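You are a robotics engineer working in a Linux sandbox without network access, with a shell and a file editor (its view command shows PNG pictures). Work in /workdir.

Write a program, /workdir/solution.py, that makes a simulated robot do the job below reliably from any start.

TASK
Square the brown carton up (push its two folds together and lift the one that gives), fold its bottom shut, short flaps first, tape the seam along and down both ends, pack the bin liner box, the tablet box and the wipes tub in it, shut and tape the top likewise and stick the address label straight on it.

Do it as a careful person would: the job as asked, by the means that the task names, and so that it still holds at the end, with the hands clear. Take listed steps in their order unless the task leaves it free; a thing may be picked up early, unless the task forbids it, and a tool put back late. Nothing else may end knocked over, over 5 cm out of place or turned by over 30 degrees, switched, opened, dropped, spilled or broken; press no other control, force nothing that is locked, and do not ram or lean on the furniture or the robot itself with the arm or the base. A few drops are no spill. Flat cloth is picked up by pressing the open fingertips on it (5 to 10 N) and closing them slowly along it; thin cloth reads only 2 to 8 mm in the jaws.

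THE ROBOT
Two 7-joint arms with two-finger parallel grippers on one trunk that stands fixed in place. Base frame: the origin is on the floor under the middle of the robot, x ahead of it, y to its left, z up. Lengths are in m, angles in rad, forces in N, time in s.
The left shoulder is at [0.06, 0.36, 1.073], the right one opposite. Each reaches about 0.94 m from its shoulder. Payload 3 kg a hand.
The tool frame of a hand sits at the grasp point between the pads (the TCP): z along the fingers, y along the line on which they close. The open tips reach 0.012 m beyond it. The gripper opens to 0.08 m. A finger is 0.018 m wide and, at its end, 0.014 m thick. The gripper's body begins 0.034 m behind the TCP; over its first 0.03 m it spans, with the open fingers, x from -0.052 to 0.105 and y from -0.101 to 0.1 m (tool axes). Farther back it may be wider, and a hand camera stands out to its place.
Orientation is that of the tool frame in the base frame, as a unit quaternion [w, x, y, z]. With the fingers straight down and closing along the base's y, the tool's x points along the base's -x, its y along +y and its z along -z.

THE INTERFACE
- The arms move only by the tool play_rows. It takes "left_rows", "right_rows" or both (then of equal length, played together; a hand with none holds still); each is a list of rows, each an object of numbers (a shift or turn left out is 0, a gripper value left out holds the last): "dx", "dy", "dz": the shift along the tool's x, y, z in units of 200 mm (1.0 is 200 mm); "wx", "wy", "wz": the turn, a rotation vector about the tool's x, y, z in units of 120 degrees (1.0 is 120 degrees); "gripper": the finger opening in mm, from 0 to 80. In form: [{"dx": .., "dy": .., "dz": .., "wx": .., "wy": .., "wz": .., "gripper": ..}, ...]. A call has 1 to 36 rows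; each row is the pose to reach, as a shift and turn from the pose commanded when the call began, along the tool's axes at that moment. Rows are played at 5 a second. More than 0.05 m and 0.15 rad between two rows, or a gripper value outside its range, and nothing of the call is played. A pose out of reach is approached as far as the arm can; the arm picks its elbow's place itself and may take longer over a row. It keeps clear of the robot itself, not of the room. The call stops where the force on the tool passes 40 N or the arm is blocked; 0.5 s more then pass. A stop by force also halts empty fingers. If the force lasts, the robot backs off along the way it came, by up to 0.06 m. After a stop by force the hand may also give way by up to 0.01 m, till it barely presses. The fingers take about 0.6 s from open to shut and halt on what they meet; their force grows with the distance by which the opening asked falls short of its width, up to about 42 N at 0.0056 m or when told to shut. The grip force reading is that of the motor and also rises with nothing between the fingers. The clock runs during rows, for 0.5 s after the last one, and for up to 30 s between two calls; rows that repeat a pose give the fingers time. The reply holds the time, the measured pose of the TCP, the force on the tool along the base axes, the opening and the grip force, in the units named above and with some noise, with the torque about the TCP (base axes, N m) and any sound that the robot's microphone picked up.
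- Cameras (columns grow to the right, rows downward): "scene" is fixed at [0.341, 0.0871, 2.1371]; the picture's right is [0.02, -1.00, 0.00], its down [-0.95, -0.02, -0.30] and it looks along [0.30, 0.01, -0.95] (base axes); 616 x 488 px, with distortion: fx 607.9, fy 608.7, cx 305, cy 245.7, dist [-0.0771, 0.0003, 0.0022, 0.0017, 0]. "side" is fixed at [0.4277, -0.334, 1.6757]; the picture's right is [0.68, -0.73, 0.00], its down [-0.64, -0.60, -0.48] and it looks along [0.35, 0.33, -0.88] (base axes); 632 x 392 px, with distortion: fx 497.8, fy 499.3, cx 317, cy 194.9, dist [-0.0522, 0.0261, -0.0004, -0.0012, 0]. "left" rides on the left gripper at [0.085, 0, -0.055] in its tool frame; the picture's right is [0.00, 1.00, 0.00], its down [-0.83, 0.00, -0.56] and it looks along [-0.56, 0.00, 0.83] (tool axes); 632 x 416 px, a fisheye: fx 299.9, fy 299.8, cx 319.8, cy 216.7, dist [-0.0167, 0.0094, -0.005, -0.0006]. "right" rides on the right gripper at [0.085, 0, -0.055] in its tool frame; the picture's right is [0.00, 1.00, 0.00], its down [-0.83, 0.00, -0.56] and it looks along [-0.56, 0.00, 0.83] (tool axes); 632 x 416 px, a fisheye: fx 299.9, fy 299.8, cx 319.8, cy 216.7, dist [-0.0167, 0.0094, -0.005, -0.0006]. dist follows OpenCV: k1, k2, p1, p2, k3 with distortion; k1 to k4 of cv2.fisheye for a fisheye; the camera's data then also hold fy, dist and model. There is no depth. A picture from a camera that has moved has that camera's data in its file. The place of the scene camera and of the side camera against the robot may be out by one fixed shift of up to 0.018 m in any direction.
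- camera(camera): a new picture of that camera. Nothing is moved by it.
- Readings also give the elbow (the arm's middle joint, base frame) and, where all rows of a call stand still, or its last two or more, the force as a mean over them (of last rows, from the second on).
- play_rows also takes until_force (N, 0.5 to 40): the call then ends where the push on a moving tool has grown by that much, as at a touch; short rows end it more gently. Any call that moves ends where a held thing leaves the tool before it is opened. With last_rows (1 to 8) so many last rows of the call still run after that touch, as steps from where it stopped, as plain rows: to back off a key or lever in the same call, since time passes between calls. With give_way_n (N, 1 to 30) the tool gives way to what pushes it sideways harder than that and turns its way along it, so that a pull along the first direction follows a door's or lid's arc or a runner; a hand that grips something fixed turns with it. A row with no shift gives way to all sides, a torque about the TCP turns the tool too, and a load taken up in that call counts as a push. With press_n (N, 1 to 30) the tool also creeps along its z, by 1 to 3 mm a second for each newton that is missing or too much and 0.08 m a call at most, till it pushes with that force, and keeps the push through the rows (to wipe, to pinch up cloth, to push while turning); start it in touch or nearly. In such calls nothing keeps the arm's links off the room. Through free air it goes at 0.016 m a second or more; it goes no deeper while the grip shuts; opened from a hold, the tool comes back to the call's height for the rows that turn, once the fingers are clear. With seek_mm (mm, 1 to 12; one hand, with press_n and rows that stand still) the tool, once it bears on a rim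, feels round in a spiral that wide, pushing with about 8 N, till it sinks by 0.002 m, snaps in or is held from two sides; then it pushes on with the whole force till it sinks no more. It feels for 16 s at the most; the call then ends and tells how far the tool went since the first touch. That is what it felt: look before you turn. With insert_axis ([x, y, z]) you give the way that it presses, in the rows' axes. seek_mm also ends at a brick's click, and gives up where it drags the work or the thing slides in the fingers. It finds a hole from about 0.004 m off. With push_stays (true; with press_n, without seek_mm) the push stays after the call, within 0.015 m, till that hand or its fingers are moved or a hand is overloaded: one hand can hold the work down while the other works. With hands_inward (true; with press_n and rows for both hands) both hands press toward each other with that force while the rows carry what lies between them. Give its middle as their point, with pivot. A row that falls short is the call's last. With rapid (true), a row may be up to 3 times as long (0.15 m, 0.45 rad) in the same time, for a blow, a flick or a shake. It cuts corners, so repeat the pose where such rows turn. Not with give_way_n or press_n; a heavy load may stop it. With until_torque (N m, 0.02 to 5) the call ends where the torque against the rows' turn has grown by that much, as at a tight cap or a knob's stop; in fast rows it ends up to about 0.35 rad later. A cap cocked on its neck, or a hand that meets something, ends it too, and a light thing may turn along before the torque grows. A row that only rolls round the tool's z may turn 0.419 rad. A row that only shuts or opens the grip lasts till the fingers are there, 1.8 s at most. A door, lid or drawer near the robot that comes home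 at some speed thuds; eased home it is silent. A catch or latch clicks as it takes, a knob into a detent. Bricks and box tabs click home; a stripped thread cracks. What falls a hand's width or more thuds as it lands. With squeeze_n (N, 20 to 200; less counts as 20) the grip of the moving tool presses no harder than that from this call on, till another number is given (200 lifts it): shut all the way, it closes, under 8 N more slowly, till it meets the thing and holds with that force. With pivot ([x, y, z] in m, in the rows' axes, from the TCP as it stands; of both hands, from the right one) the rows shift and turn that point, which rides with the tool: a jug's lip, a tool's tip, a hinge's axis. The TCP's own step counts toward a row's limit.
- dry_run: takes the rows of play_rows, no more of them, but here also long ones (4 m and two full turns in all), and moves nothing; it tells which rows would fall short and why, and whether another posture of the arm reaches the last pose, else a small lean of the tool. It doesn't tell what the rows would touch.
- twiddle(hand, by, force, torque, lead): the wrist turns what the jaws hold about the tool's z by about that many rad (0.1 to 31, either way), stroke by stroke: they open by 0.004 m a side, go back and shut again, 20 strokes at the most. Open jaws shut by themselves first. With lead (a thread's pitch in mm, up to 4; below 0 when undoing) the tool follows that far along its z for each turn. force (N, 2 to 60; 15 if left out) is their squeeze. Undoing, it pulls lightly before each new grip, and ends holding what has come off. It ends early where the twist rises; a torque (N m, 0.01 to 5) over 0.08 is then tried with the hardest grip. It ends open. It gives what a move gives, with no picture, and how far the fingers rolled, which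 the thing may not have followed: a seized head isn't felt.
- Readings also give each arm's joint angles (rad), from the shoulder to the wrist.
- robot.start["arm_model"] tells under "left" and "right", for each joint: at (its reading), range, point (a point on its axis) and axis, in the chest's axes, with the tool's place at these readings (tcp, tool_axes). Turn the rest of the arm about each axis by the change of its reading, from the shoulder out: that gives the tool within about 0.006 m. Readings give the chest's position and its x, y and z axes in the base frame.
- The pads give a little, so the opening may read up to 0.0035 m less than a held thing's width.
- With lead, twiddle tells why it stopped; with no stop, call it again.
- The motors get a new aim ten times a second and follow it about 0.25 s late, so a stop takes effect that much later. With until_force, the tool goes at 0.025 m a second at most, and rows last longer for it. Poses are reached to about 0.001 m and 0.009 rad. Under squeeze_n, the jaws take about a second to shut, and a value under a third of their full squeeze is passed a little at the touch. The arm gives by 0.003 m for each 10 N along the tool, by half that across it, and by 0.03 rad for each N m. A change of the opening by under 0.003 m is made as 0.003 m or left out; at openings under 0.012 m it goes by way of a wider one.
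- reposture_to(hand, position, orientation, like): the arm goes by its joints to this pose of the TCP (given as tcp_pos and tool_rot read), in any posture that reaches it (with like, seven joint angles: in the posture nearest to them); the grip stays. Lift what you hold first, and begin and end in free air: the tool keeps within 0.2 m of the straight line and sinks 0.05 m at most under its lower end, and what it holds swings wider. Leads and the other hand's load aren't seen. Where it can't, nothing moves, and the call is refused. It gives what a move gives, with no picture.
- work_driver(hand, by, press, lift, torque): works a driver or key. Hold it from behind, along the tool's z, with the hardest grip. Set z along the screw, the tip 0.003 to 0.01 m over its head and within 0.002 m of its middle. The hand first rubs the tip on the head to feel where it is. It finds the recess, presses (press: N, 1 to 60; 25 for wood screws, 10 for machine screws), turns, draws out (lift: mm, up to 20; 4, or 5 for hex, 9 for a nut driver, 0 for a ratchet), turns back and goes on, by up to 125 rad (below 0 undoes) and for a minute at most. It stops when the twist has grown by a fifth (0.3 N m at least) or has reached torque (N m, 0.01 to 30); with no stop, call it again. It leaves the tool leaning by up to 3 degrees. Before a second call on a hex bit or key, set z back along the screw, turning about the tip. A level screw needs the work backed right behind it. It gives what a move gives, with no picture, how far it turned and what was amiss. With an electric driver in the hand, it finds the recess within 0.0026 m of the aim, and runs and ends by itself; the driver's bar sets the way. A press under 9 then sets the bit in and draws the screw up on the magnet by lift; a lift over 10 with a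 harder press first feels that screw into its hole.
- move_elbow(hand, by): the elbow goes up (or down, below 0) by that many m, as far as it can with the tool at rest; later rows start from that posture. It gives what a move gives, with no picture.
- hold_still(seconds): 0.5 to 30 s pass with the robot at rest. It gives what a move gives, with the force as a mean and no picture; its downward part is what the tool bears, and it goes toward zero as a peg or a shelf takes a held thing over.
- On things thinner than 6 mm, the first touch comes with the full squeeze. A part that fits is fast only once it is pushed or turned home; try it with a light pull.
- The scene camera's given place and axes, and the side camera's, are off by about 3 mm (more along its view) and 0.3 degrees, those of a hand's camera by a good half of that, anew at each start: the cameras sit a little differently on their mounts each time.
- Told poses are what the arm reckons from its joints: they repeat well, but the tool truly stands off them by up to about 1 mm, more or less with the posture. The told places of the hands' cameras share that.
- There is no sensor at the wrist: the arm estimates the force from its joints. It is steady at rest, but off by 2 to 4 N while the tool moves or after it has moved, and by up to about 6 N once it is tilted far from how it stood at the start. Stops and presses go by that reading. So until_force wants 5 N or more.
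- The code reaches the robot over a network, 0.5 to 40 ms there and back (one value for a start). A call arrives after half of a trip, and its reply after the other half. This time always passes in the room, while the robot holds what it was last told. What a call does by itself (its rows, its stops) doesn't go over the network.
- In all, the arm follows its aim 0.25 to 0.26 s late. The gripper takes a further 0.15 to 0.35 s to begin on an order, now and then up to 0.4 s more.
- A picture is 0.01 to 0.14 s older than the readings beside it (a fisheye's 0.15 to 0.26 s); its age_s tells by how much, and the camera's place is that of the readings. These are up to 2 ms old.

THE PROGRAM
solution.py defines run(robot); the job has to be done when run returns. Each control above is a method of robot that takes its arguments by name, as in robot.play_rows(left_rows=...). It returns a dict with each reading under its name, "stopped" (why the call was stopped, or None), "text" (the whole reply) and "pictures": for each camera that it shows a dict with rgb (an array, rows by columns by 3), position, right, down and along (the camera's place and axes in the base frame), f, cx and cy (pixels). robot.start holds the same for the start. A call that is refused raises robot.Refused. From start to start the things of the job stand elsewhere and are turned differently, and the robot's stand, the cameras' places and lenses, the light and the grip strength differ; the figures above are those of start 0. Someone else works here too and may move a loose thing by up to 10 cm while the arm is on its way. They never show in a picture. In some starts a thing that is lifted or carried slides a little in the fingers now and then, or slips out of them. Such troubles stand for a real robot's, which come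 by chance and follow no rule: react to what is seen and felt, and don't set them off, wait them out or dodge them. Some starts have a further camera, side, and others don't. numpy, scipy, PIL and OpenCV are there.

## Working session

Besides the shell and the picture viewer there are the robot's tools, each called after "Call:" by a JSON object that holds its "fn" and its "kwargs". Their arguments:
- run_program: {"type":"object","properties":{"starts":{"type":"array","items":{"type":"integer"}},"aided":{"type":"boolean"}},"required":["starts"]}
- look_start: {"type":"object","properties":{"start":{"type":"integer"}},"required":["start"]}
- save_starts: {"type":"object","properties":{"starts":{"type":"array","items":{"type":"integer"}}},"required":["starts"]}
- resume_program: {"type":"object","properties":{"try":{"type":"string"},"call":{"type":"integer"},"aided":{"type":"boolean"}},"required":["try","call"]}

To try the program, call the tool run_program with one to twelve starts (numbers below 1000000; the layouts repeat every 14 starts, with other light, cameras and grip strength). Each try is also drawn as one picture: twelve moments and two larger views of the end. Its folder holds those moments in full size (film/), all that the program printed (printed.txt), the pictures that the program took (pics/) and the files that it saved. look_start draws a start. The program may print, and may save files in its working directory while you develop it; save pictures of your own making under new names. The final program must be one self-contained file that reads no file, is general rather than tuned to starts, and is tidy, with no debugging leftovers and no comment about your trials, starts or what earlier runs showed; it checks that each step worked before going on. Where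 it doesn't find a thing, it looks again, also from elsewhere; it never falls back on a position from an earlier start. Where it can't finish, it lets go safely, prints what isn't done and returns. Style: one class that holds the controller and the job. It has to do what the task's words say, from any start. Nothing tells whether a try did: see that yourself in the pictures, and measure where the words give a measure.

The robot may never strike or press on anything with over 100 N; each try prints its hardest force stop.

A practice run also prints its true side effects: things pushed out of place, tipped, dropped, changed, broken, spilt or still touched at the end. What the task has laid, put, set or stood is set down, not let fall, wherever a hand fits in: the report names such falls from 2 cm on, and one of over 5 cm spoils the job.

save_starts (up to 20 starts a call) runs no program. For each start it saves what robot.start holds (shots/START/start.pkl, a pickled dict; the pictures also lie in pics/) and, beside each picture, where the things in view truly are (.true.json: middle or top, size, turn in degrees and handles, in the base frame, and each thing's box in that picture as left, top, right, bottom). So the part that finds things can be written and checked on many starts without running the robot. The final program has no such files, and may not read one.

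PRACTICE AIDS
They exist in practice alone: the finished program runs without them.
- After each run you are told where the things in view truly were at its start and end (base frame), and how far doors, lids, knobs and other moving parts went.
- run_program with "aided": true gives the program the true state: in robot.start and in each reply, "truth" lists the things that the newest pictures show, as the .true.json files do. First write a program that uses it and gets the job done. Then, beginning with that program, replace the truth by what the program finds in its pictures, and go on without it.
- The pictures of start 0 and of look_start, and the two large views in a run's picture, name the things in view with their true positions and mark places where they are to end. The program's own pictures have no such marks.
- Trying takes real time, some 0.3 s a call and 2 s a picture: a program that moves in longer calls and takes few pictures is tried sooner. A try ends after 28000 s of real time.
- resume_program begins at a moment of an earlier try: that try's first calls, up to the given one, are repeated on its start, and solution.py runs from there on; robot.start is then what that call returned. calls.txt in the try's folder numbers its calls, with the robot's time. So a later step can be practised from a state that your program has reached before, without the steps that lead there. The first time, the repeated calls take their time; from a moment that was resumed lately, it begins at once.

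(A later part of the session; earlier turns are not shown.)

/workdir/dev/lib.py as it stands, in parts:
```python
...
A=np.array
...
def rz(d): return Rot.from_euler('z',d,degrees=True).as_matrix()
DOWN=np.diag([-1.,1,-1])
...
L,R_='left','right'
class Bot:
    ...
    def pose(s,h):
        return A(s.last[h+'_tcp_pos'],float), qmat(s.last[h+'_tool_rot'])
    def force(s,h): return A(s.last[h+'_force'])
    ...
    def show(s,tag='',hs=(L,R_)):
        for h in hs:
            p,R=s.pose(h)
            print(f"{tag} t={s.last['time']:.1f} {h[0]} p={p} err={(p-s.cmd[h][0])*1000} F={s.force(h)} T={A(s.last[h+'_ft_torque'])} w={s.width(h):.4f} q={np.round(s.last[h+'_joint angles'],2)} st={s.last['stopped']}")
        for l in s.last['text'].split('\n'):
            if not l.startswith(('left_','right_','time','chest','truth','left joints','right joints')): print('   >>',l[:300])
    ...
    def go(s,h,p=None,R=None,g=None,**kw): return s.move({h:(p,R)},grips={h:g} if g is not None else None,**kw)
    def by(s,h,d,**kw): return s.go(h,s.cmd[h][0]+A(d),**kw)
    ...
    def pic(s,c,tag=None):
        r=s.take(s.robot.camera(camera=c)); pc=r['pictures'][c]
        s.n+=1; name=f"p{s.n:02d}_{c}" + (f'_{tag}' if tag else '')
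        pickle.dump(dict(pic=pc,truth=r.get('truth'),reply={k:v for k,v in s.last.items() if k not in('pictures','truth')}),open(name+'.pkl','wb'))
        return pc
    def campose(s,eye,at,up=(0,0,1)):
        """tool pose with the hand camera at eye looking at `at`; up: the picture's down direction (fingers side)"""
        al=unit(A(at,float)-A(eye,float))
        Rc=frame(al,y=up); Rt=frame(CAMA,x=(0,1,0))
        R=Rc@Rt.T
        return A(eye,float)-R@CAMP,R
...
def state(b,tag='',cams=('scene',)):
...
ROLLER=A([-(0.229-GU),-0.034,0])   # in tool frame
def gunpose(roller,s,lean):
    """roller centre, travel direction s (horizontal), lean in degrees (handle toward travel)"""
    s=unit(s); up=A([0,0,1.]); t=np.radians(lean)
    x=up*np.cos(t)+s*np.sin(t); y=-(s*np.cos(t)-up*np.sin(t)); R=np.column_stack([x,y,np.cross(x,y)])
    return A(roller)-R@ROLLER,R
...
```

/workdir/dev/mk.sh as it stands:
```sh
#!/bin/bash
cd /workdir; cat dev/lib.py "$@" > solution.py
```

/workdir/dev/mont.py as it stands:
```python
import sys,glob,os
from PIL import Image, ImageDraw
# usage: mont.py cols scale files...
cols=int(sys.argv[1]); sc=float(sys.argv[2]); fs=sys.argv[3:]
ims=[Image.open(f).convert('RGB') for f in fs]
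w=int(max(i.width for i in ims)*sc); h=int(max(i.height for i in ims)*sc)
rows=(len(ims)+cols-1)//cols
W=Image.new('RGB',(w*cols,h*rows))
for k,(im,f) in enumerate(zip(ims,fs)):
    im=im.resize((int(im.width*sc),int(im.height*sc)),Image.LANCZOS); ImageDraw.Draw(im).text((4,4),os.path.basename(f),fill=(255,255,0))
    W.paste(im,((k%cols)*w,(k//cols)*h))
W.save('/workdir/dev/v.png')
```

View /workdir/dev/v.png

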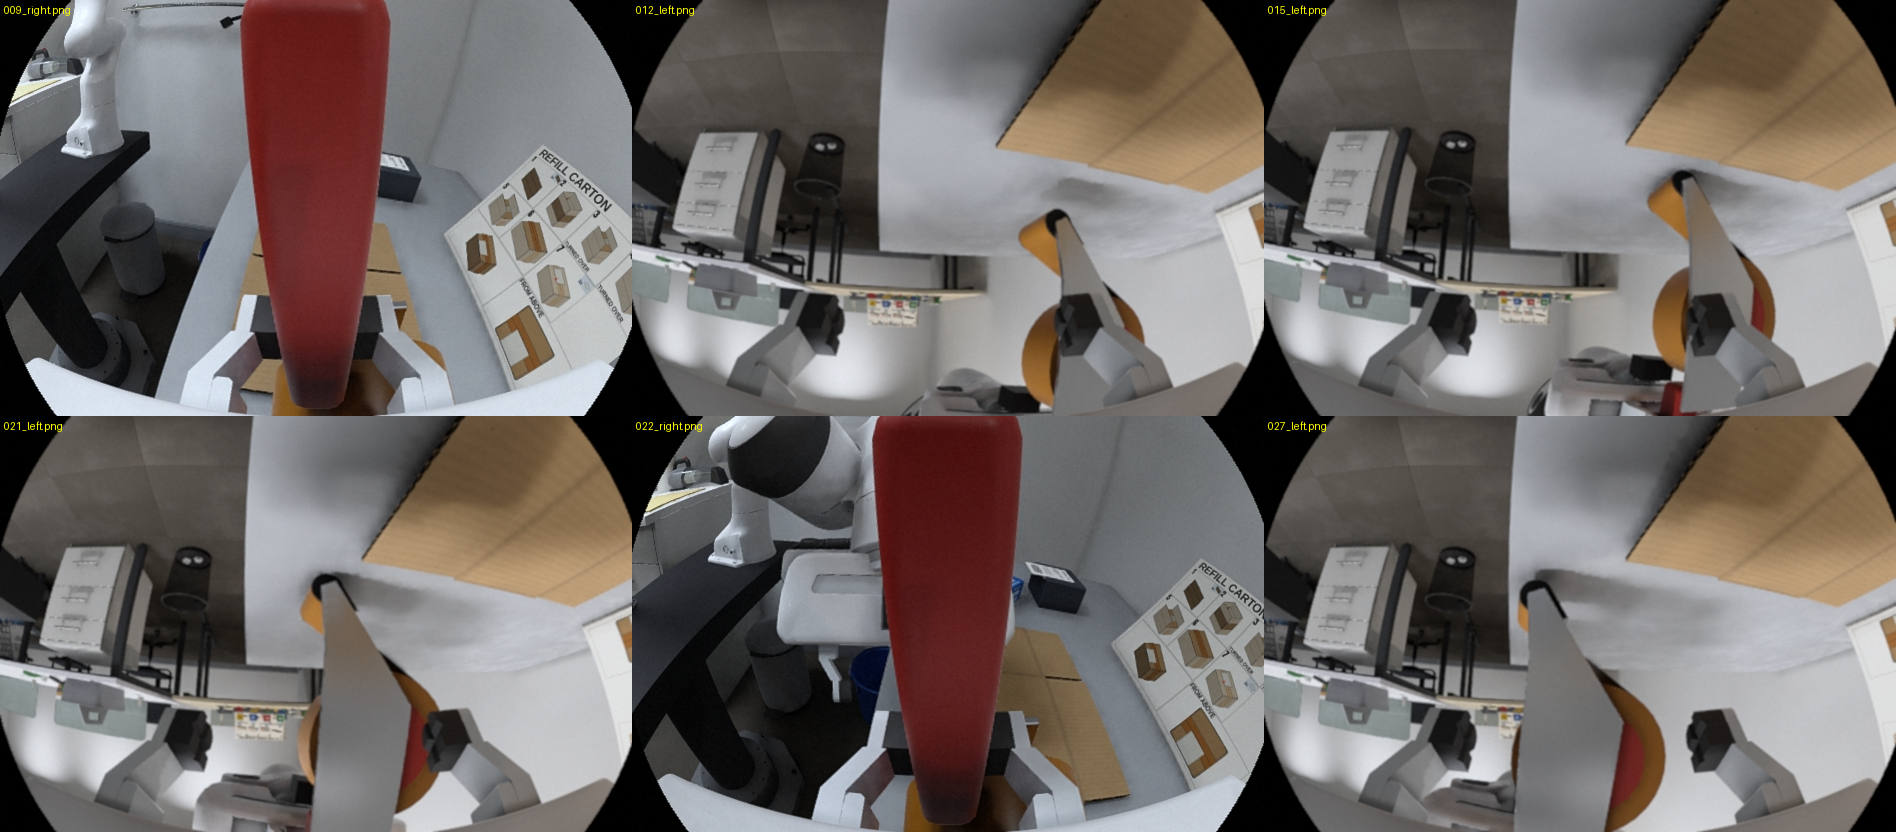

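```bash
cd /workdir; cat > dev/e1.py <<'E'
def run(robot):
    b=Bot(robot)
    s=A([-1,0,0.])
    for k in range(5):
        b.by(R_,[0,0,-0.002],v=0.002); b.show('dn',[R_])
        if b.force(R_)[2]>4: break
    b.pic(L,'dn')
    for k in range(4):
        b.by(R_,s*0.02,v=0.005); b.show('roll',[R_])
    b.pic(L,'roll'); b.pic(R_,'roll')
    b.by(R_,[0,0,0.01],v=0.005); b.show('up',[R_])
    for k in range(2):
        b.by(R_,s*0.02,v=0.005); b.show('pull',[R_])
    b.pic(L,'pull'); b.pic('scene')
E
dev/mk.sh dev/e1.py
```

```text
(no output)
```

Call:
{"fn": "resume_program", "kwargs": {"try": "007_start0", "call": 11}}

```text
start 0: the program ran to its end; ended at 36 s after 14 calls; force stops 0; side effects: parcel gun is still touched; picture: runs/008_start0/film.png
truly, at the start (base frame, m): brown carton middle [0.74, 0.025, 0.752], turned -90.0 degrees; bin liner box middle [0.708, 0.396, 0.772], turned 97.0 degrees; brown carton inside top [0.695, 0.025, 0.828], turned -90.0 degrees; tablet box middle [0.768, 0.261, 0.775], turned -127.0 degrees; wipes tub middle [0.607, 0.333, 0.785], turned 42.0 degrees; address label middle [0.875, 0.31, 0.825], turned -90.0 degrees; brown carton back bottom flap middle [0.651, -0.125, 0.761], turned to 0.0 degrees (shut 90.0, open 0.0); brown carton front bottom flap middle [0.651, 0.025, 0.752], turned to 0.0 degrees (shut 90.0, open 0.0); brown carton left bottom flap middle [0.655, 0.06, 0.758], turned to 0.0 degrees (shut 90.0, open 0.0)
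truly, at the end (base frame, m): bin liner box middle [0.708, 0.396, 0.772], turned 97.0 degrees; brown carton inside top [0.695, 0.025, 0.828], turned -90.0 degrees; tablet box middle [0.768, 0.261, 0.775], turned -127.0 degrees; wipes tub middle [0.607, 0.333, 0.785], turned 42.0 degrees; address label middle [0.875, 0.31, 0.825], turned -90.0 degrees; red tape gun middle [0.587, -0.299, 0.916], turned 2.0 degrees; brown carton right bottom flap middle [0.655, -0.16, 0.754], turned to -0.0 degrees (shut 90.0, open 0.0); brown carton back bottom flap middle [0.651, -0.125, 0.761], turned to 0.0 degrees (shut 90.0, open 0.0); brown carton back wall middle [0.74, -0.125, 0.761], turned to 178.0 degrees (shut 90.0, open 0.0); brown carton front bottom flap middle [0.651, 0.025, 0.752], turned to 0.0 degrees (shut 90.0, open 0.0); brown carton left bottom flap middle [0.655, 0.06, 0.758], turned to 0.0 degrees (shut 90.0, open 0.0); brown carton right top flap middle [0.825, -0.16, 0.754], turned to -0.0 degrees (shut 90.0, open 0.0); brown carton back top flap middle [0.829, -0.125, 0.761], turned to 0.0 degrees (shut 90.0, open 0.0); brown carton left wall middle [0.74, 0.06, 0.758], turned to 2.0 degrees (shut 90.0, open 0.0); brown carton front top flap middle [0.829, 0.025, 0.752], turned to 0.0 degrees (shut 90.0, open 0.0); brown carton left top flap middle [0.825, 0.06, 0.758], turned to 0.0 degrees (shut 90.0, open 0.0)
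truly, parts that move: brown carton back bottom flap turns from 90 (shut) to 0 (open) degrees: 0 at the start, 0 to 0 on the way, 0 at the end; brown carton front bottom flap turns from 90 (shut) to 0 (open) degrees: 0 at the start, 0 to 0 on the way, 0 at the end; brown carton left bottom flap turns from 90 (shut) to 0 (open) degrees: 0 at the start, 0 to 0 on the way, 0 at the end; brown carton back wall turns from 90 (shut) to 0 (open) degrees: 178 at the start, 178 to 178 on the way, 178 at the end; brown carton back top flap turns from 90 (shut) to 0 (open) degrees: 0 at the start, 0 to 0 on the way, 0 at the end; brown carton front top flap turns from 90 (shut) to 0 (open) degrees: 0 at the start, 0 to 0 on the way, 0 at the end; brown carton left wall turns from 90 (shut) to 0 (open) degrees: 2 at the start, 2 to 2 on the way, 2 at the end; brown carton left top flap turns from 90 (shut) to 0 (open) degrees: 0 at the start, 0 to 0 on the way, 0 at the end
dn t=24.9 r p=[ 0.6801 -0.3001  0.9644] err=[-0.4  0.4  1.9] F=[-4.2 -0.8  2.2] T=[ 0.15 -0.1  -0.17] w=0.0219 q=[-0.1   0.7  -0.19  1.72  1.47  1.82  0.52] st=None
dn t=25.8 r p=[ 0.6803 -0.2997  0.9644] err=[-0.2  0.8  3.9] F=[-4.7 -1.   7.1] T=[ 0.05 -0.01 -0.15] w=0.0219 q=[-0.1   0.7  -0.19  1.72  1.47  1.82  0.52] st=None
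roll t=27.4 r p=[ 0.6603 -0.3     0.9644] err=[-0.2  0.5  3.9] F=[-3.2 -1.   7.2] T=[ 0.14 -0.32 -0.28] w=0.0219 q=[-0.1   0.65 -0.2   1.8   1.45  1.82  0.48] st=None
roll t=28.9 r p=[ 0.6411 -0.3     0.9643] err=[0.6 0.5 3.8] F=[-2.7 -1.1  6.5] T=[-0.05 -0.42 -0.09] w=0.0219 q=[-0.1   0.61 -0.2   1.88  1.43  1.82  0.45] st=None
roll t=30.4 r p=[ 0.6211 -0.3002  0.9643] err=[0.6 0.3 3.8] F=[-2.6 -1.4  7.4] T=[-0.12 -0.4  -0.2 ] w=0.0219 q=[-0.1   0.57 -0.21  1.95  1.41  1.82  0.41] st=None
roll t=31.9 r p=[ 0.6009 -0.3007  0.9643] err=[ 0.4 -0.2  3.8] F=[-2.1 -0.5  7. ] T=[ 0.01 -0.39 -0.13] w=0.0219 q=[-0.1   0.52 -0.22  2.02  1.4   1.81  0.38] st=None
up t=33.1 r p=[ 0.5995 -0.3     0.97  ] err=[-1.   0.5 -0.5] F=[-4.2 -1.1 -4.4] T=[ 0.18 -0.24 -0.22] w=0.0219 q=[-0.1   0.51 -0.21  2.03  1.4   1.81  0.4 ] st=None
pull t=34.6 r p=[ 0.5797 -0.3001  0.9704] err=[-0.8  0.4 -0.1] F=[-3.3 -0.9 -3.8] T=[-0.12 -0.08 -0.15] w=0.0219 q=[-0.1   0.47 -0.22  2.09  1.38  1.81  0.37] st=None
pull t=36.2 r p=[ 0.5598 -0.3007  0.9706] err=[-0.7 -0.2  0.1] F=[-2.6 -1.4 -4.6] T=[ 0.1  -0.24 -0.32] w=0.0219 q=[-0.1   0.43 -0.23  2.16  1.36  1.81  0.35] st=None
```

```bash
cd /workdir/runs/008_start0/pics; python3 /workdir/dev/mont.py 3 1 $(ls *.png | grep -v ^000 | sed -n '1,12p')
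```

```text
(no output)
```

View /workdir/dev/v.png

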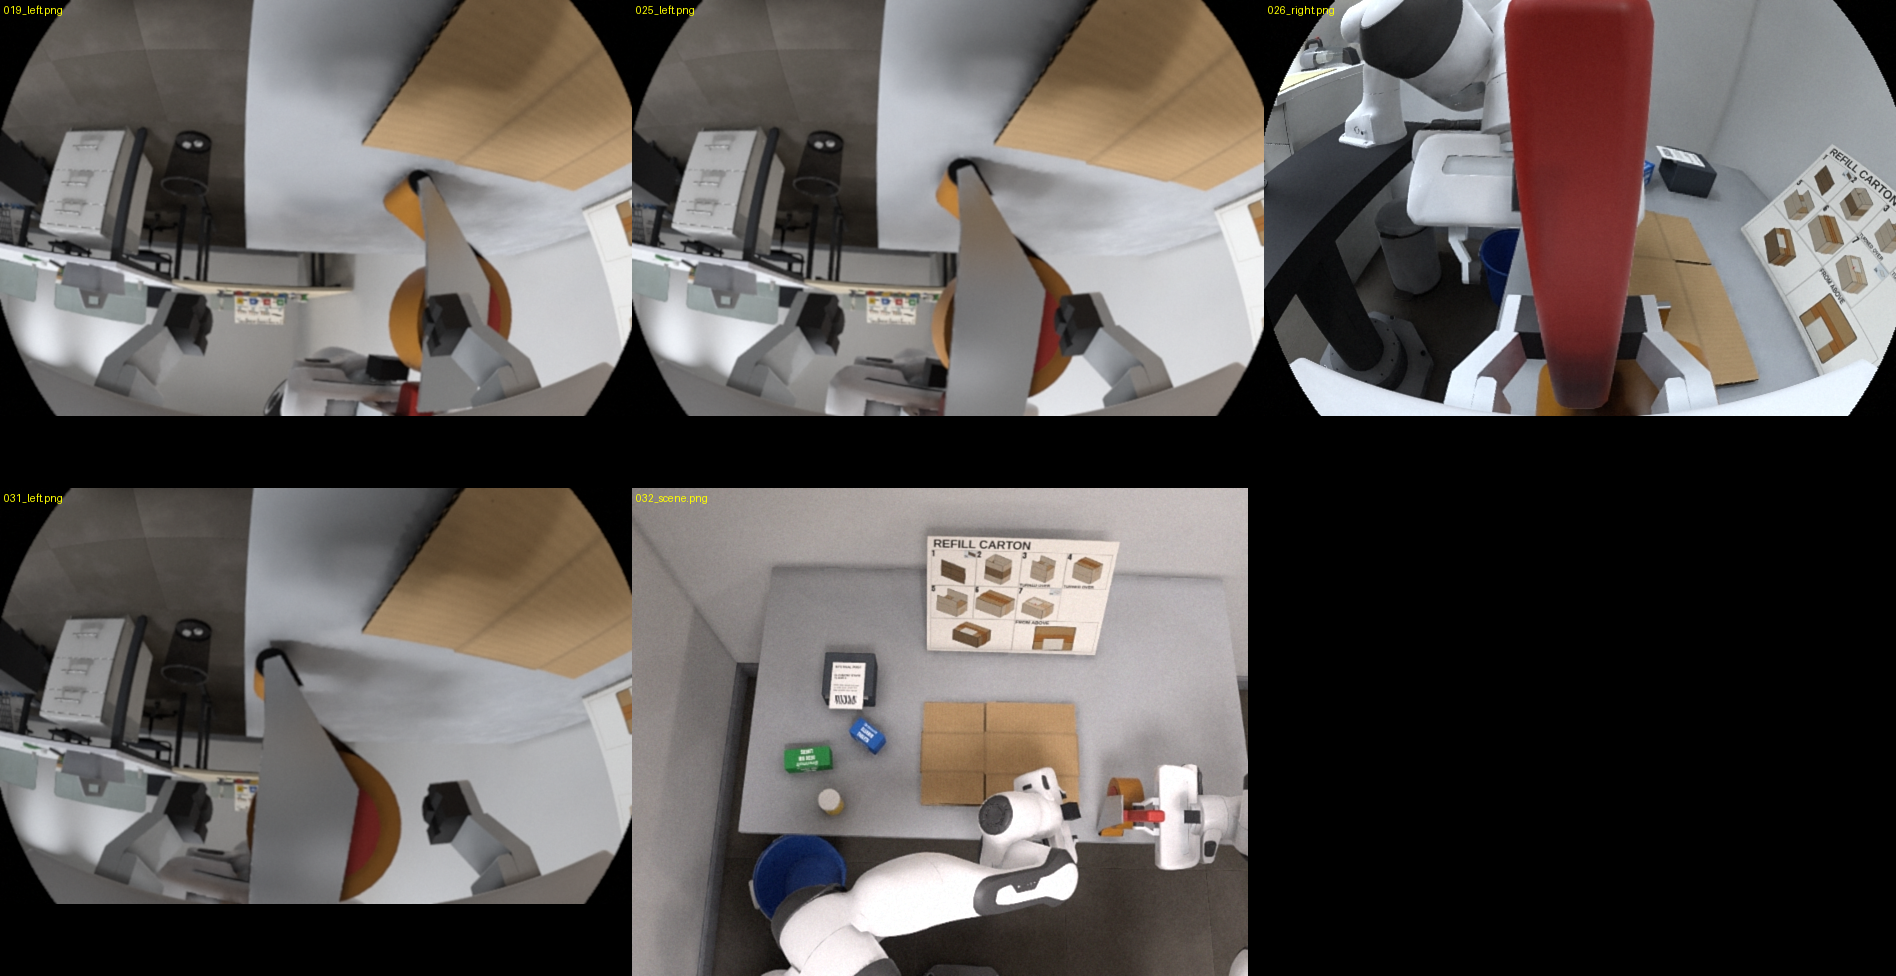

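```bash
cd /workdir; cat > dev/e1.py <<'E'
def run(robot):
    b=Bot(robot)
    s=A([-1,0,0.]); y=-0.15
    b.go(L,[0.7,0.08,0.85],rz(90)@DOWN,g=80); b.go(L,[0.7,0.08,0.78],v=0.02); b.go(L,[0.7,0.08,0.769],v=0.004); b.show('hold',[L])
    b.go(R_,*gunpose([0.78,y,0.80],s,10)); b.show('hang',[R_])
    b.go(R_,*gunpose([0.78,y,0.781],s,10),v=0.005); b.show('hang',[R_])
    for k in range(5):
        b.by(R_,[0,0,-0.002],v=0.002); b.show('dn',[R_])
        if b.force(R_)[2]>2: break
    for k in range(4):
        b.by(R_,s*0.02,v=0.005); b.show('roll',[R_])
    b.pic(L,'roll'); b.pic('scene')
    b.by(R_,[0,0,0.015],v=0.005); b.show('up',[R_])
    for k in range(2):
        b.by(R_,s*0.02,v=0.005); b.show('pull',[R_])
    b.pic(L,'pull'); b.pic('scene'); b.pic('side')
E
dev/mk.sh dev/e1.py
```

```text
(no output)
```

Call:
{"fn": "resume_program", "kwargs": {"try": "007_start0", "call": 6}}

```text
start 0: the program ran to its end; ended at 38 s after 20 calls; force stops 0; side effects: parcel left is still touched; parcel left bottom is still touched; parcel gun is still touched; picture: runs/009_start0/film.png
truly, at the start (base frame, m): brown carton middle [0.74, 0.025, 0.752], turned -90.0 degrees; bin liner box middle [0.708, 0.396, 0.772], turned 97.0 degrees; brown carton inside top [0.695, 0.025, 0.828], turned -90.0 degrees; tablet box middle [0.768, 0.261, 0.775], turned -127.0 degrees; wipes tub middle [0.607, 0.333, 0.785], turned 42.0 degrees; address label middle [0.875, 0.31, 0.825], turned -90.0 degrees; brown carton back bottom flap middle [0.651, -0.125, 0.761], turned to 0.0 degrees (shut 90.0, open 0.0); brown carton front bottom flap middle [0.651, 0.025, 0.752], turned to 0.0 degrees (shut 90.0, open 0.0); brown carton left bottom flap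 middle [0.655, 0.06, 0.758], turned to 0.0 degrees (shut 90.0, open 0.0)
truly, at the end (base frame, m): brown carton middle [0.741, 0.025, 0.752], turned -90.0 degrees; bin liner box middle [0.708, 0.396, 0.772], turned 97.0 degrees; brown carton inside top [0.696, 0.025, 0.828], turned -90.0 degrees; tablet box middle [0.768, 0.261, 0.775], turned -127.0 degrees; wipes tub middle [0.607, 0.333, 0.785], turned 42.0 degrees; address label middle [0.875, 0.31, 0.825], turned -90.0 degrees; brown carton left wall middle [0.741, 0.06, 0.758], turned to 2.0 degrees (shut 90.0, open 0.0); brown carton left bottom flap middle [0.656, 0.06, 0.758], turned to 0.4 degrees (shut 90.0, open 0.0); brown carton front bottom flap middle [0.652, 0.025, 0.752], turned to 0.0 degrees (shut 90.0, open 0.0); red tape gun middle [0.686, -0.147, 0.935], turned 5.0 degrees; brown carton left top flap middle [0.826, 0.06, 0.758], turned to 0.0 degrees (shut 90.0, open 0.0); brown carton front top flap middle [0.829, 0.024, 0.752], turned to 0.1 degrees (shut 90.0, open 0.0); brown carton back wall middle [0.74, -0.125, 0.761], turned to 178.0 degrees (shut 90.0, open 0.0); brown carton back bottom flap middle [0.651, -0.125, 0.761], turned to 0.0 degrees (shut 90.0, open 0.0); brown carton back top flap middle [0.829, -0.125, 0.761], turned to 0.0 degrees (shut 90.0, open 0.0); label feeder middle [0.901, 0.31, 0.787], turned -90.0 degrees
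truly, parts that move: brown carton back bottom flap turns from 90 (shut) to 0 (open) degrees: 0 at the start, 0 to 0 on the way, 0 at the end; brown carton front bottom flap turns from 90 (shut) to 0 (open) degrees: 0 at the start, 0 to 0.1 on the way, 0 at the end; brown carton left bottom flap turns from 90 (shut) to 0 (open) degrees: 0 at the start, 0 to 0.4 on the way, 0.4 at the end; brown carton back wall turns from 90 (shut) to 0 (open) degrees: 178 at the start, 178 to 178 on the way, 178 at the end; brown carton back top flap turns from 90 (shut) to 0 (open) degrees: 0 at the start, 0 to 0 on the way, 0 at the end; brown carton front top flap turns from 90 (shut) to 0 (open) degrees: 0 at the start, 0 to 0.1 on the way, 0.1 at the end; brown carton left wall turns from 90 (shut) to 0 (open) degrees: 2 at the start, 2 to 2 on the way, 2 at the end; brown carton left top flap turns from 90 (shut) to 0 (open) degrees: 0 at the start, 0 to 0 on the way, 0 at the end
hold t=21.2 l p=[0.7003 0.0795 0.7719] err=[ 0.3 -0.5  2.9] F=[-1.7 -0.5  8.9] T=[0.11 0.03 0.03] w=0.0800 q=[ 0.48  0.88 -0.07  1.55  0.08  0.72  1.94] st=None
hang t=23.1 r p=[ 0.7792 -0.149   0.9987] err=[-0.5957  1.      1.7433] F=[-3.9 -0.8 -4.4] T=[ 0.15 -0.19 -0.25] w=0.0219 q=[ 0.07  0.86 -0.09  1.36  1.64  1.61  0.75] st=None
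hang t=24.4 r p=[ 0.779  -0.1491  0.9797] err=[-0.7957  0.9     1.7433] F=[-4.3 -1.4 -4.3] T=[ 0.12 -0.09 -0.18] w=0.0219 q=[ 0.06  0.9  -0.09  1.35  1.64  1.61  0.73] st=None
dn t=25.3 r p=[ 0.779  -0.1492  0.9781] err=[-0.7957  0.8     2.1433] F=[-3.7 -1.4 -4. ] T=[ 0.09 -0.12 -0.04] w=0.0219 q=[ 0.06  0.9  -0.09  1.35  1.64  1.61  0.73] st=None
dn t=26.2 r p=[ 0.7788 -0.1489  0.9771] err=[-0.9957  1.1     3.1433] F=[-3.8 -1.4  0.7] T=[ 0.08 -0.12 -0.06] w=0.0219 q=[ 0.06  0.9  -0.09  1.34  1.63  1.61  0.72] st=None
dn t=27.2 r p=[ 0.7795 -0.1487  0.977 ] err=[-0.2957  1.3     5.0433] F=[-4.9 -2.   6.3] T=[ 0.    0.08 -0.11] w=0.0219 q=[ 0.06  0.9  -0.09  1.34  1.63  1.61  0.73] st=None
roll t=28.7 r p=[ 0.76   -0.1492  0.9768] err=[0.2043 0.8    4.8433] F=[-2.9 -1.4  5.1] T=[ 0.   -0.43 -0.13] w=0.0219 q=[ 0.07  0.84 -0.09  1.45  1.63  1.61  0.67] st=None
roll t=30.2 r p=[ 0.7403 -0.1486  0.977 ] err=[0.5043 1.4    5.0433] F=[-2.9 -1.3  5.8] T=[-0.16 -0.41 -0.22] w=0.0219 q=[ 0.07  0.78 -0.08  1.55  1.62  1.61  0.63] st=None
roll t=31.7 r p=[ 0.7197 -0.1489  0.977 ] err=[-0.0957  1.1     5.0433] F=[-2.  -0.9  5.2] T=[ 0.06 -0.39 -0.1 ] w=0.0219 q=[ 0.07  0.73 -0.08  1.64  1.62  1.61  0.59] st=None
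roll t=33.2 r p=[ 0.6997 -0.1489  0.9769] err=[-0.0957  1.1     4.9433] F=[-3.3 -1.1  3.7] T=[ 0.01 -0.36 -0.17] w=0.0219 q=[ 0.07  0.67 -0.08  1.73  1.61  1.6   0.56] st=None
up t=34.6 r p=[ 0.6993 -0.149   0.989 ] err=[-0.4957  1.      2.0433] F=[-4.1 -0.8 -3.8] T=[-0.16 -0.07 -0.26] w=0.0219 q=[ 0.07  0.65 -0.07  1.74  1.61  1.6   0.58] st=None
pull t=36.2 r p=[ 0.6789 -0.1495  0.9888] err=[-0.8957  0.5     1.8433] F=[-2.9 -1.5 -4.7] T=[ 0.12 -0.23 -0.35] w=0.0219 q=[ 0.09  0.6  -0.1   1.82  1.62  1.62  0.55] st=None
pull t=37.7 r p=[ 0.6593 -0.1486  0.9891] err=[-0.4957  1.4     2.1433] F=[-3.  -0.8 -3.9] T=[-0.03 -0.3  -0.13] w=0.0219 q=[ 0.09  0.55 -0.1   1.9   1.61  1.61  0.52] st=None
```

```bash
cd /workdir/runs/009_start0/pics; python3 /workdir/dev/mont.py 3 1 $(ls *.png | grep -v ^000 | sed -n '1,12p')
```

```text
(no output)
```

View /workdir/dev/v.png

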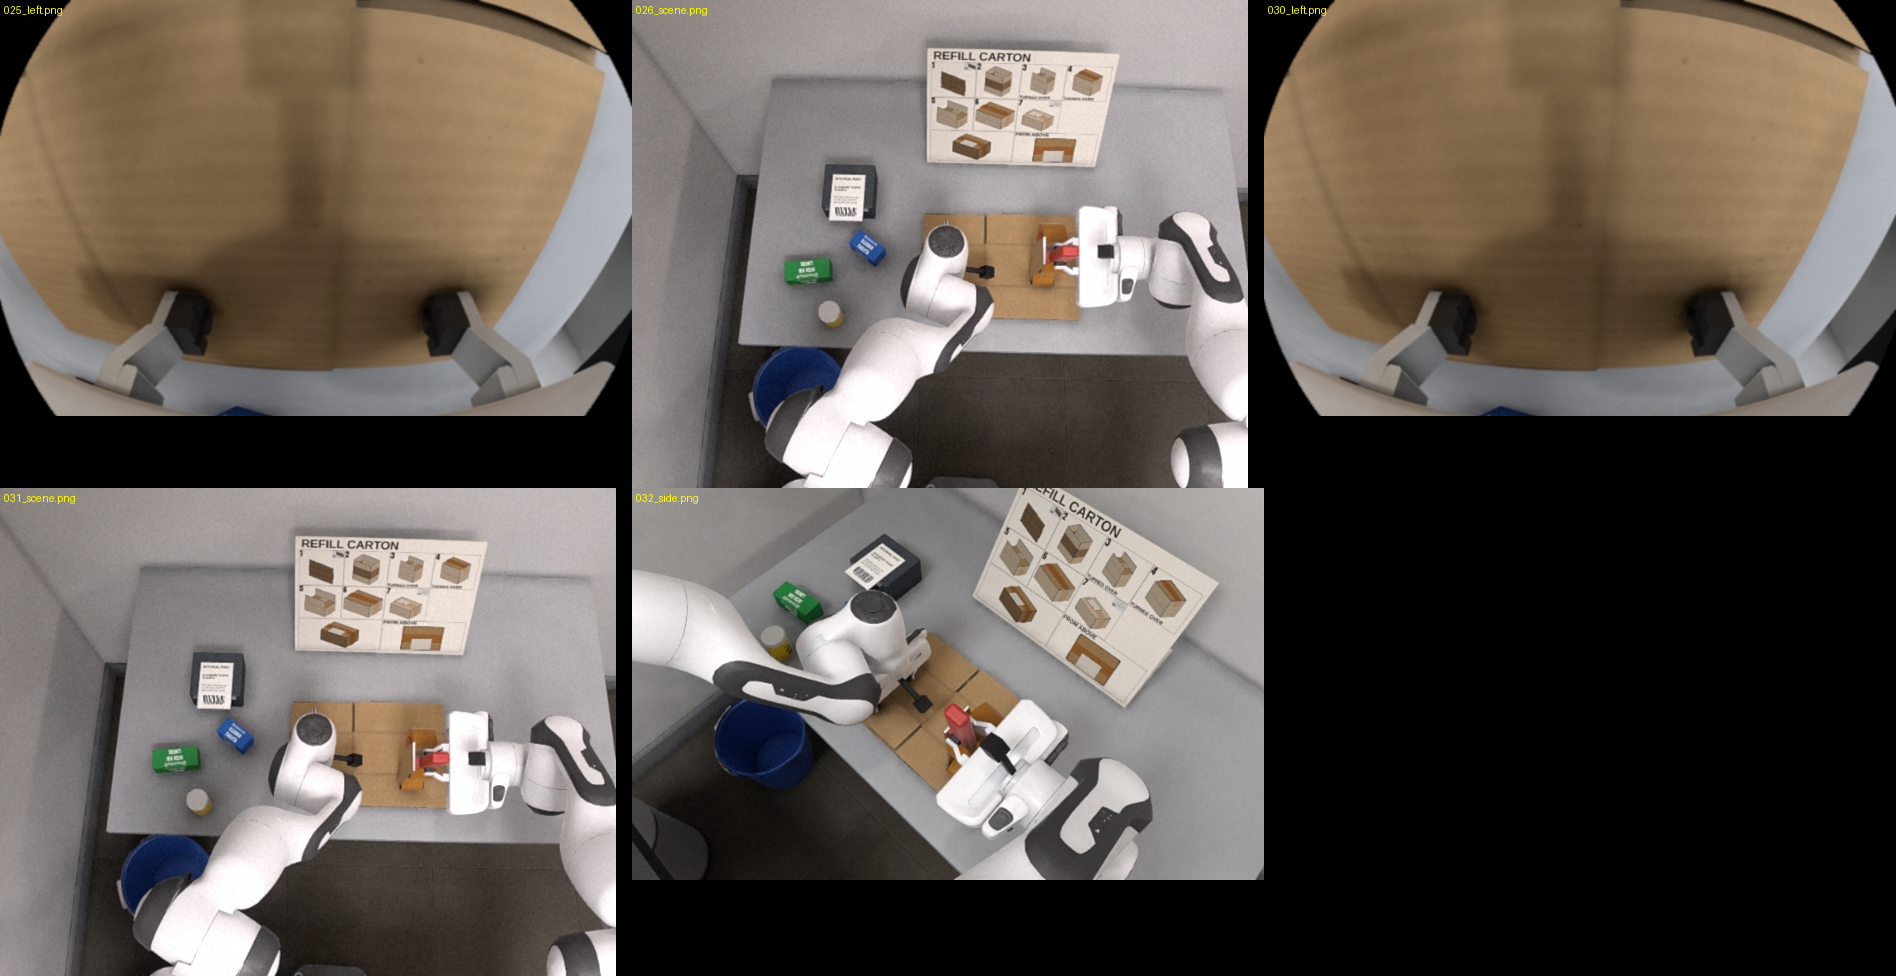

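```bash
cd /workdir; tail -3 runs/009_start0/calls.txt; cat > dev/e1.py <<'E'
def run(robot):
    b=Bot(robot)
    b.by(R_,[-0.02,0,0.04],v=0.005); b.show('up',[R_])
    b.by(L,[0,0,0.06])
    b.go(L,*b.campose([0.68,0.08,0.87],[0.7,-0.15,0.79],(0,0,1))); b.show('look',[L]); b.pic(L,'hang'); b.pic('scene')
E
dev/mk.sh dev/e1.py
```

```text
24 37.7 s camera
25 37.8 s camera
26 37.8 s camera
```

Call:
{"fn": "resume_program", "kwargs": {"try": "009_start0", "call": 23}}

```text
start 0: the program ran to its end; ended at 46 s after 5 calls; force stops 0; side effects: parcel gun is still touched; picture: runs/010_start0/film.png
truly, at the start (base frame, m): brown carton middle [0.74, 0.025, 0.752], turned -90.0 degrees; bin liner box middle [0.708, 0.396, 0.772], turned 97.0 degrees; brown carton inside top [0.695, 0.025, 0.828], turned -90.0 degrees; tablet box middle [0.768, 0.261, 0.775], turned -127.0 degrees; wipes tub middle [0.607, 0.333, 0.785], turned 42.0 degrees; address label middle [0.875, 0.31, 0.825], turned -90.0 degrees; brown carton back bottom flap middle [0.651, -0.125, 0.761], turned to 0.0 degrees (shut 90.0, open 0.0); brown carton front bottom flap middle [0.651, 0.025, 0.752], turned to 0.0 degrees (shut 90.0, open 0.0); brown carton left bottom flap middle [0.655, 0.06, 0.758], turned to 0.0 degrees (shut 90.0, open 0.0)
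truly, at the end (base frame, m): bin liner box middle [0.708, 0.396, 0.772], turned 97.0 degrees; brown carton inside top [0.696, 0.025, 0.828], turned -90.0 degrees; tablet box middle [0.768, 0.261, 0.775], turned -127.0 degrees; wipes tub middle [0.607, 0.333, 0.785], turned 42.0 degrees; address label middle [0.875, 0.31, 0.825], turned -90.0 degrees; red tape gun middle [0.666, -0.147, 0.974], turned 5.0 degrees; brown carton front bottom flap middle [0.652, 0.025, 0.752], turned to -0.0 degrees (shut 90.0, open 0.0); brown carton left bottom flap middle [0.656, 0.06, 0.758], turned to 0.4 degrees (shut 90.0, open 0.0); brown carton left wall middle [0.74, 0.06, 0.758], turned to 2.0 degrees (shut 90.0, open 0.0); brown carton back bottom flap middle [0.651, -0.125, 0.761], turned to 0.0 degrees (shut 90.0, open 0.0); brown carton back wall middle [0.74, -0.125, 0.761], turned to 178.0 degrees (shut 90.0, open 0.0); brown carton front top flap middle [0.829, 0.025, 0.752], turned to 0.1 degrees (shut 90.0, open 0.0); brown carton left top flap middle [0.825, 0.06, 0.758], turned to 0.0 degrees (shut 90.0, open 0.0); brown carton back top flap middle [0.829, -0.125, 0.761], turned to 0.0 degrees (shut 90.0, open 0.0); label feeder middle [0.901, 0.31, 0.787], turned -90.0 degrees; leaflet middle [1.099, -0.08, 0.883], turned -90.0 degrees
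truly, parts that move: brown carton back bottom flap turns from 90 (shut) to 0 (open) degrees: 0 at the start, 0 to 0 on the way, 0 at the end; brown carton front bottom flap turns from 90 (shut) to 0 (open) degrees: 0 at the start, 0 to 0.1 on the way, -0 at the end; brown carton left bottom flap turns from 90 (shut) to 0 (open) degrees: 0 at the start, 0 to 0.4 on the way, 0.4 at the end; brown carton right bottom flap turns from 90 (shut) to 0 (open) degrees: -0 at the start, -0 to -0 on the way, -0 at the end; brown carton right wall turns from 90 (shut) to 0 (open) degrees: 2 at the start, 2 to 2 on the way, 2 at the end; brown carton back wall turns from 90 (shut) to 0 (open) degrees: 178 at the start, 178 to 178 on the way, 178 at the end; brown carton back top flap turns from 90 (shut) to 0 (open) degrees: 0 at the start, 0 to 0 on the way, 0 at the end; brown carton front top flap turns from 90 (shut) to 0 (open) degrees: 0 at the start, 0 to 0.1 on the way, 0.1 at the end
up t=40.0 r p=[ 0.6391 -0.1486  1.0287] err=[-0.2  0.4 -0.2] F=[-3.4 -1.  -4.8] T=[ 0.03 -0.08 -0.11] w=0.0219 q=[ 0.1   0.43 -0.1   2.    1.61  1.6   0.55] st=None
look t=46.3 l p=[ 0.6883 -0.0196  0.8736] err=[-0.4526  1.0547 -2.8826] F=[-1.6  1.3 -0.5] T=[-0.09  0.06  0.06] w=0.0800 q=[-0.39  1.14  1.04  1.68 -0.6   0.52 -0.83] st=None
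```

```bash
cd /workdir; cat > dev/last.sh <<'E'
#!/bin/bash
# montage of the newest run's pictures: cols scale [sed range]
d=$(ls -d /workdir/runs/*/ | tail -1); cd $d/pics; python3 /workdir/dev/mont.py ${1:-3} ${2:-1} $(ls *.png | grep -v ^000 | sed -n "${3:-1,16p}")
E
chmod +x dev/last.sh; dev/last.sh 2 1.4
```

```text
(no output)
```

View /workdir/dev/v.png

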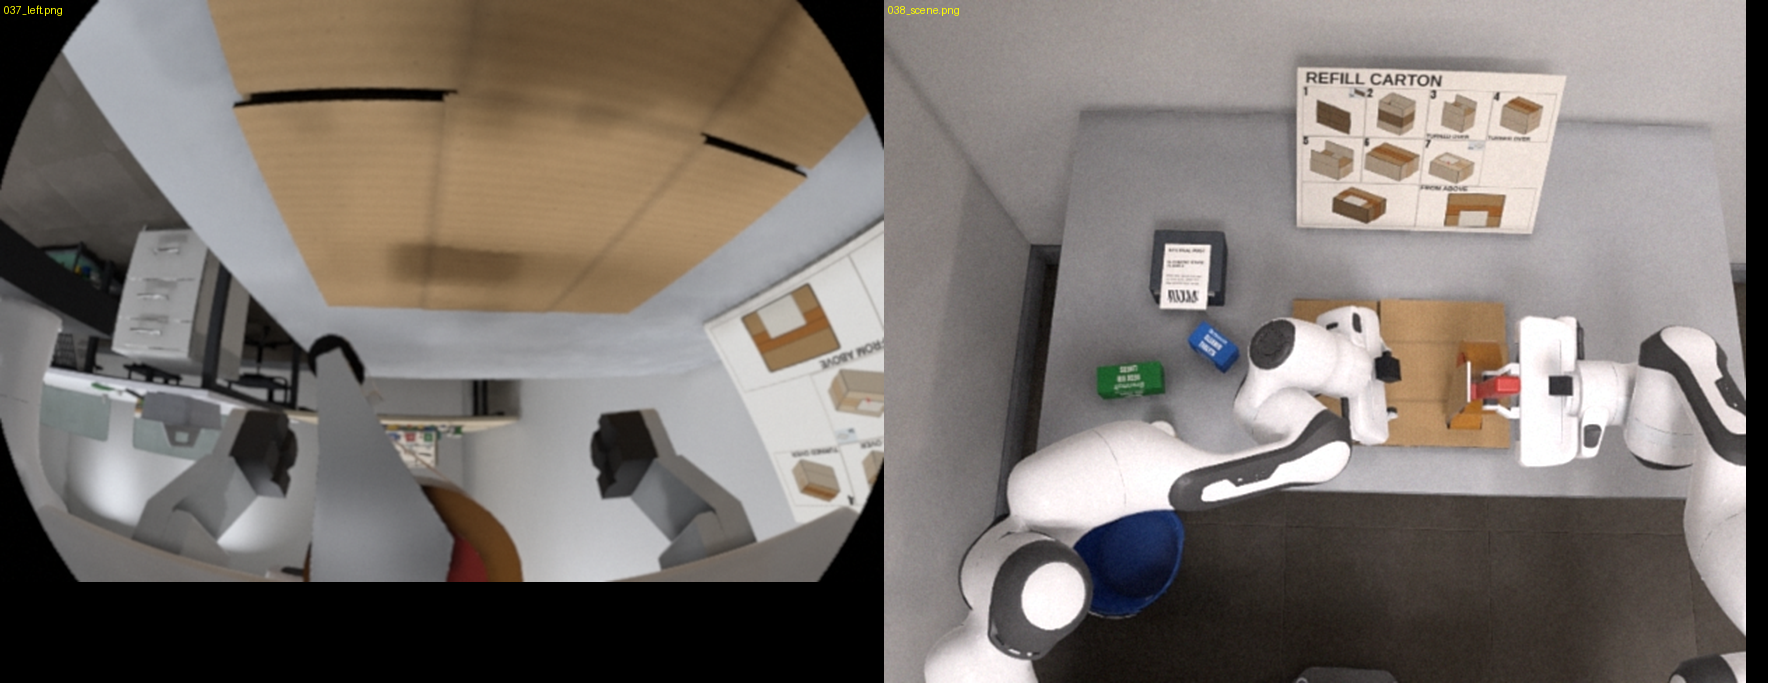

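```bash
cd /workdir; cat > dev/e1.py <<'E'
def run(robot):
    b=Bot(robot)
    s=A([-1,0,0.]); y=0.06
    b.go(L,[0.45,0.45,1.05])
    for lean in (10,45,70,-30):
        b.go(R_,*gunpose([0.735,y,0.81],s,lean)); b.show(f'hang{lean}',[R_]); f0=b.force(R_)
        b.go(R_,*gunpose([0.735,y,0.778],s,lean),v=0.006)
        for k in range(8):
            b.by(R_,[0,0,-0.002],v=0.002)
            if b.force(R_)[2]-f0[2]>6: break
        b.show('dn',[R_]); print(b.pose(R_)[0]+b.pose(R_)[1]@ROLLER)
        b.by(R_,s*0.06,v=0.005); b.show('roll',[R_])
        b.by(R_,[-0.01,0,0.03],v=0.005); b.show('up',[R_])
        state(b,f'l{lean}')
E
dev/mk.sh dev/e1.py
```

```text
(no output)
```

Call:
{"fn": "resume_program", "kwargs": {"try": "007_start0", "call": 6, "aided": true}}

```text
start 0: the program ran to its end; ended at 75 s after 44 calls; force stops 0; side effects: parcel gun is still touched; picture: runs/011_start0/film.png
truly, at the start (base frame, m): brown carton middle [0.74, 0.025, 0.752], turned -90.0 degrees; bin liner box middle [0.708, 0.396, 0.772], turned 97.0 degrees; brown carton inside top [0.695, 0.025, 0.828], turned -90.0 degrees; tablet box middle [0.768, 0.261, 0.775], turned -127.0 degrees; wipes tub middle [0.607, 0.333, 0.785], turned 42.0 degrees; address label middle [0.875, 0.31, 0.825], turned -90.0 degrees; brown carton back bottom flap middle [0.651, -0.125, 0.761], turned to 0.0 degrees (shut 90.0, open 0.0); brown carton front bottom flap middle [0.651, 0.025, 0.752], turned to 0.0 degrees (shut 90.0, open 0.0); brown carton left bottom flap middle [0.655, 0.06, 0.758], turned to 0.0 degrees (shut 90.0, open 0.0)
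truly, at the end (base frame, m): brown carton middle [0.74, 0.025, 0.752], turned -90.0 degrees; bin liner box middle [0.708, 0.396, 0.772], turned 97.0 degrees; brown carton inside top [0.695, 0.025, 0.828], turned -90.0 degrees; tablet box middle [0.768, 0.261, 0.775], turned -127.0 degrees; wipes tub middle [0.607, 0.333, 0.785], turned 42.0 degrees; address label middle [0.875, 0.31, 0.825], turned -90.0 degrees; red tape gun middle [0.75, 0.065, 0.915], turned 175.0 degrees; brown carton left wall middle [0.74, 0.06, 0.758], turned to 2.0 degrees (shut 90.0, open 0.0); brown carton left top flap middle [0.825, 0.06, 0.758], turned to 0.1 degrees (shut 90.0, open 0.0); brown carton left bottom flap middle [0.655, 0.06, 0.758], turned to 0.4 degrees (shut 90.0, open 0.0); brown carton front top flap middle [0.829, 0.025, 0.752], turned to 0.2 degrees (shut 90.0, open 0.0); brown carton front bottom flap middle [0.651, 0.025, 0.752], turned to 0.0 degrees (shut 90.0, open 0.0); brown carton back wall middle [0.74, -0.125, 0.761], turned to 178.0 degrees (shut 90.0, open 0.0); brown carton back top flap middle [0.829, -0.125, 0.761], turned to 0.0 degrees (shut 90.0, open 0.0); brown carton back bottom flap middle [0.651, -0.125, 0.761], turned to 0.0 degrees (shut 90.0, open 0.0); brown carton right bottom flap middle [0.655, -0.16, 0.754], turned to -0.0 degrees (shut 90.0, open 0.0)
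truly, parts that move: brown carton back bottom flap turns from 90 (shut) to 0 (open) degrees: 0 at the start, 0 to 0 on the way, 0 at the end; brown carton front bottom flap turns from 90 (shut) to 0 (open) degrees: 0 at the start, 0 to 0 on the way, 0 at the end; brown carton left bottom flap turns from 90 (shut) to 0 (open) degrees: 0 at the start, 0 to 0.4 on the way, 0.4 at the end; brown carton right bottom flap turns from 90 (shut) to 0 (open) degrees: -0 at the start, -0 to -0 on the way, -0 at the end; brown carton right wall turns from 90 (shut) to 0 (open) degrees: 2 at the start, 2 to 2 on the way, 2 at the end; brown carton back wall turns from 90 (shut) to 0 (open) degrees: 178 at the start, 178 to 178 on the way, 178 at the end; brown carton back top flap turns from 90 (shut) to 0 (open) degrees: 0 at the start, 0 to 0 on the way, 0 at the end; brown carton front top flap turns from 90 (shut) to 0 (open) degrees: 0 at the start, 0 to 0.2 on the way, 0.2 at the end
 st=None
dn t=36.9 r p=[0.6207 0.0618 0.9345] err=[-1.1629  1.8     5.2797] F=[-4.  -1.   2.4] T=[ 0.05 -0.65 -0.17] w=0.0219 q=[ 0.35  0.68  0.05  1.83  1.87  1.32 -0.22] st=None
[0.7371 0.063  0.7756]
roll t=40.0 r p=[0.5611 0.0612 0.934 ] err=[-0.7629  1.2     4.7797] F=[-2.7 -1.   1.7] T=[-0.05 -0.7  -0.05] w=0.0219 q=[ 0.38  0.56  0.06  2.04  1.93  1.33 -0.31] st=None
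up t=42.0 r p=[0.5512 0.0605 0.9621] err=[-0.6629  0.5     2.8797] F=[-3.7 -1.2 -4.9] T=[ 0.17 -0.01 -0.38] w=0.0219 q=[ 0.37  0.48  0.08  2.09  1.93  1.32 -0.27] st=None
l45: front [0.74, 0.025, 0.752] yaw -90.0 tilt 0 in [0.695, 0.025, 0.828] -90.0 lW=2.0 rW=2.0 bW=178.0 lB=0.3 rB=-0.0 fB=0.0 bB=0.0 lT=0.0 fT=0.0 
hang70 t=43.5 r p=[0.5631 0.0616 0.9116] err=[-1.2283  1.6     3.2985] F=[-3.9 -1.3 -5.1] T=[ 0.2   0.16 -0.19] w=0.0219 q=[ 0.38  0.62  0.05  2.01  1.94  1.35 -0.75] st=None
dn t=51.7 r p=[0.5633 0.0624 0.8667] err=[-1.0283  2.4     4.3985] F=[-3.6 -0.7  1.3] T=[ 0.02 -0.69 -0.07] w=0.0219 q=[ 0.38  0.73  0.05  1.96  1.94  1.37 -0.84] st=None
[0.7365 0.0642 0.773 ]
roll t=54.8 r p=[0.5035 0.0611 0.8668] err=[-0.8283  1.1     4.4985] F=[-3.4 -1.5  1. ] T=[ 0.06 -0.85 -0.14] w=0.0219 q=[ 0.41  0.64  0.07  2.14  1.99  1.38 -0.93] st=None
up t=56.8 r p=[0.4931 0.0612 0.8953] err=[-1.2283  1.2     2.9985] F=[-2.8 -0.7 -3.9] T=[ 0.04  0.23 -0.24] w=0.0219 q=[ 0.4   0.55  0.09  2.2   2.    1.37 -0.88] st=None
l70: front [0.74, 0.025, 0.752] yaw -90.0 tilt 0 in [0.695, 0.025, 0.828] -90.0 lW=2.0 rW=2.0 bW=178.0 lB=0.3 rB=-0.0 fB=0.0 bB=0.0 lT=0.0 fT=0.0 
hang-30 t=60.4 r p=[0.8236 0.0606 0.9577] err=[0. 0. 0.] F=[-4.5 -1.3 -3.4] T=[ 0.01 -0.31 -0.3 ] w=0.0219 q=[0.3  1.48 0.   0.4  1.67 1.29 1.61] st=None
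   >> right hand out of reach, approached as far as the arm can: row 13 (row 13: the arm is stretched; short by 0.01 m and 0.035 rad)
dn t=70.0 r p=[0.822  0.06   0.9425] err=[-1.6 -0.7  0.5] F=[-3.4 -0.1 -3.3] T=[ 0.09 -0.21 -0.25] w=0.0219 q=[ 0.33  1.45 -0.09  0.48  1.78  1.31  1.57] st=None
[0.7207 0.061  0.7736]
roll t=73.0 r p=[0.7619 0.0619 0.9417] err=[-1.7  1.2 -0.3] F=[-4.1  0.3 -2.1] T=[ 0.31  0.   -0.16] w=0.0219 q=[ 0.36  1.03 -0.06  1.19  1.83  1.35  1.27] st=None
up t=74.9 r p=[0.7528 0.0609 0.9712] err=[-0.8  0.2 -0.8] F=[-4.5 -0.6 -5.4] T=[ 0.26 -0.34 -0.36] w=0.0219 q=[ 0.37  0.94 -0.06  1.28  1.82  1.34  1.26] st=None
l-30: front [0.74, 0.025, 0.752] yaw -90.0 tilt 0 in [0.695, 0.025, 0.828] -90.0 lW=2.0 rW=2.0 bW=178.0 lB=0.4 fB=0.0 bB=0.0 lT=0.1 fT=0.2 bT=0.0
```

```bash
cd /workdir; dev/last.sh 2 1.2
```

```text
(no output)
```

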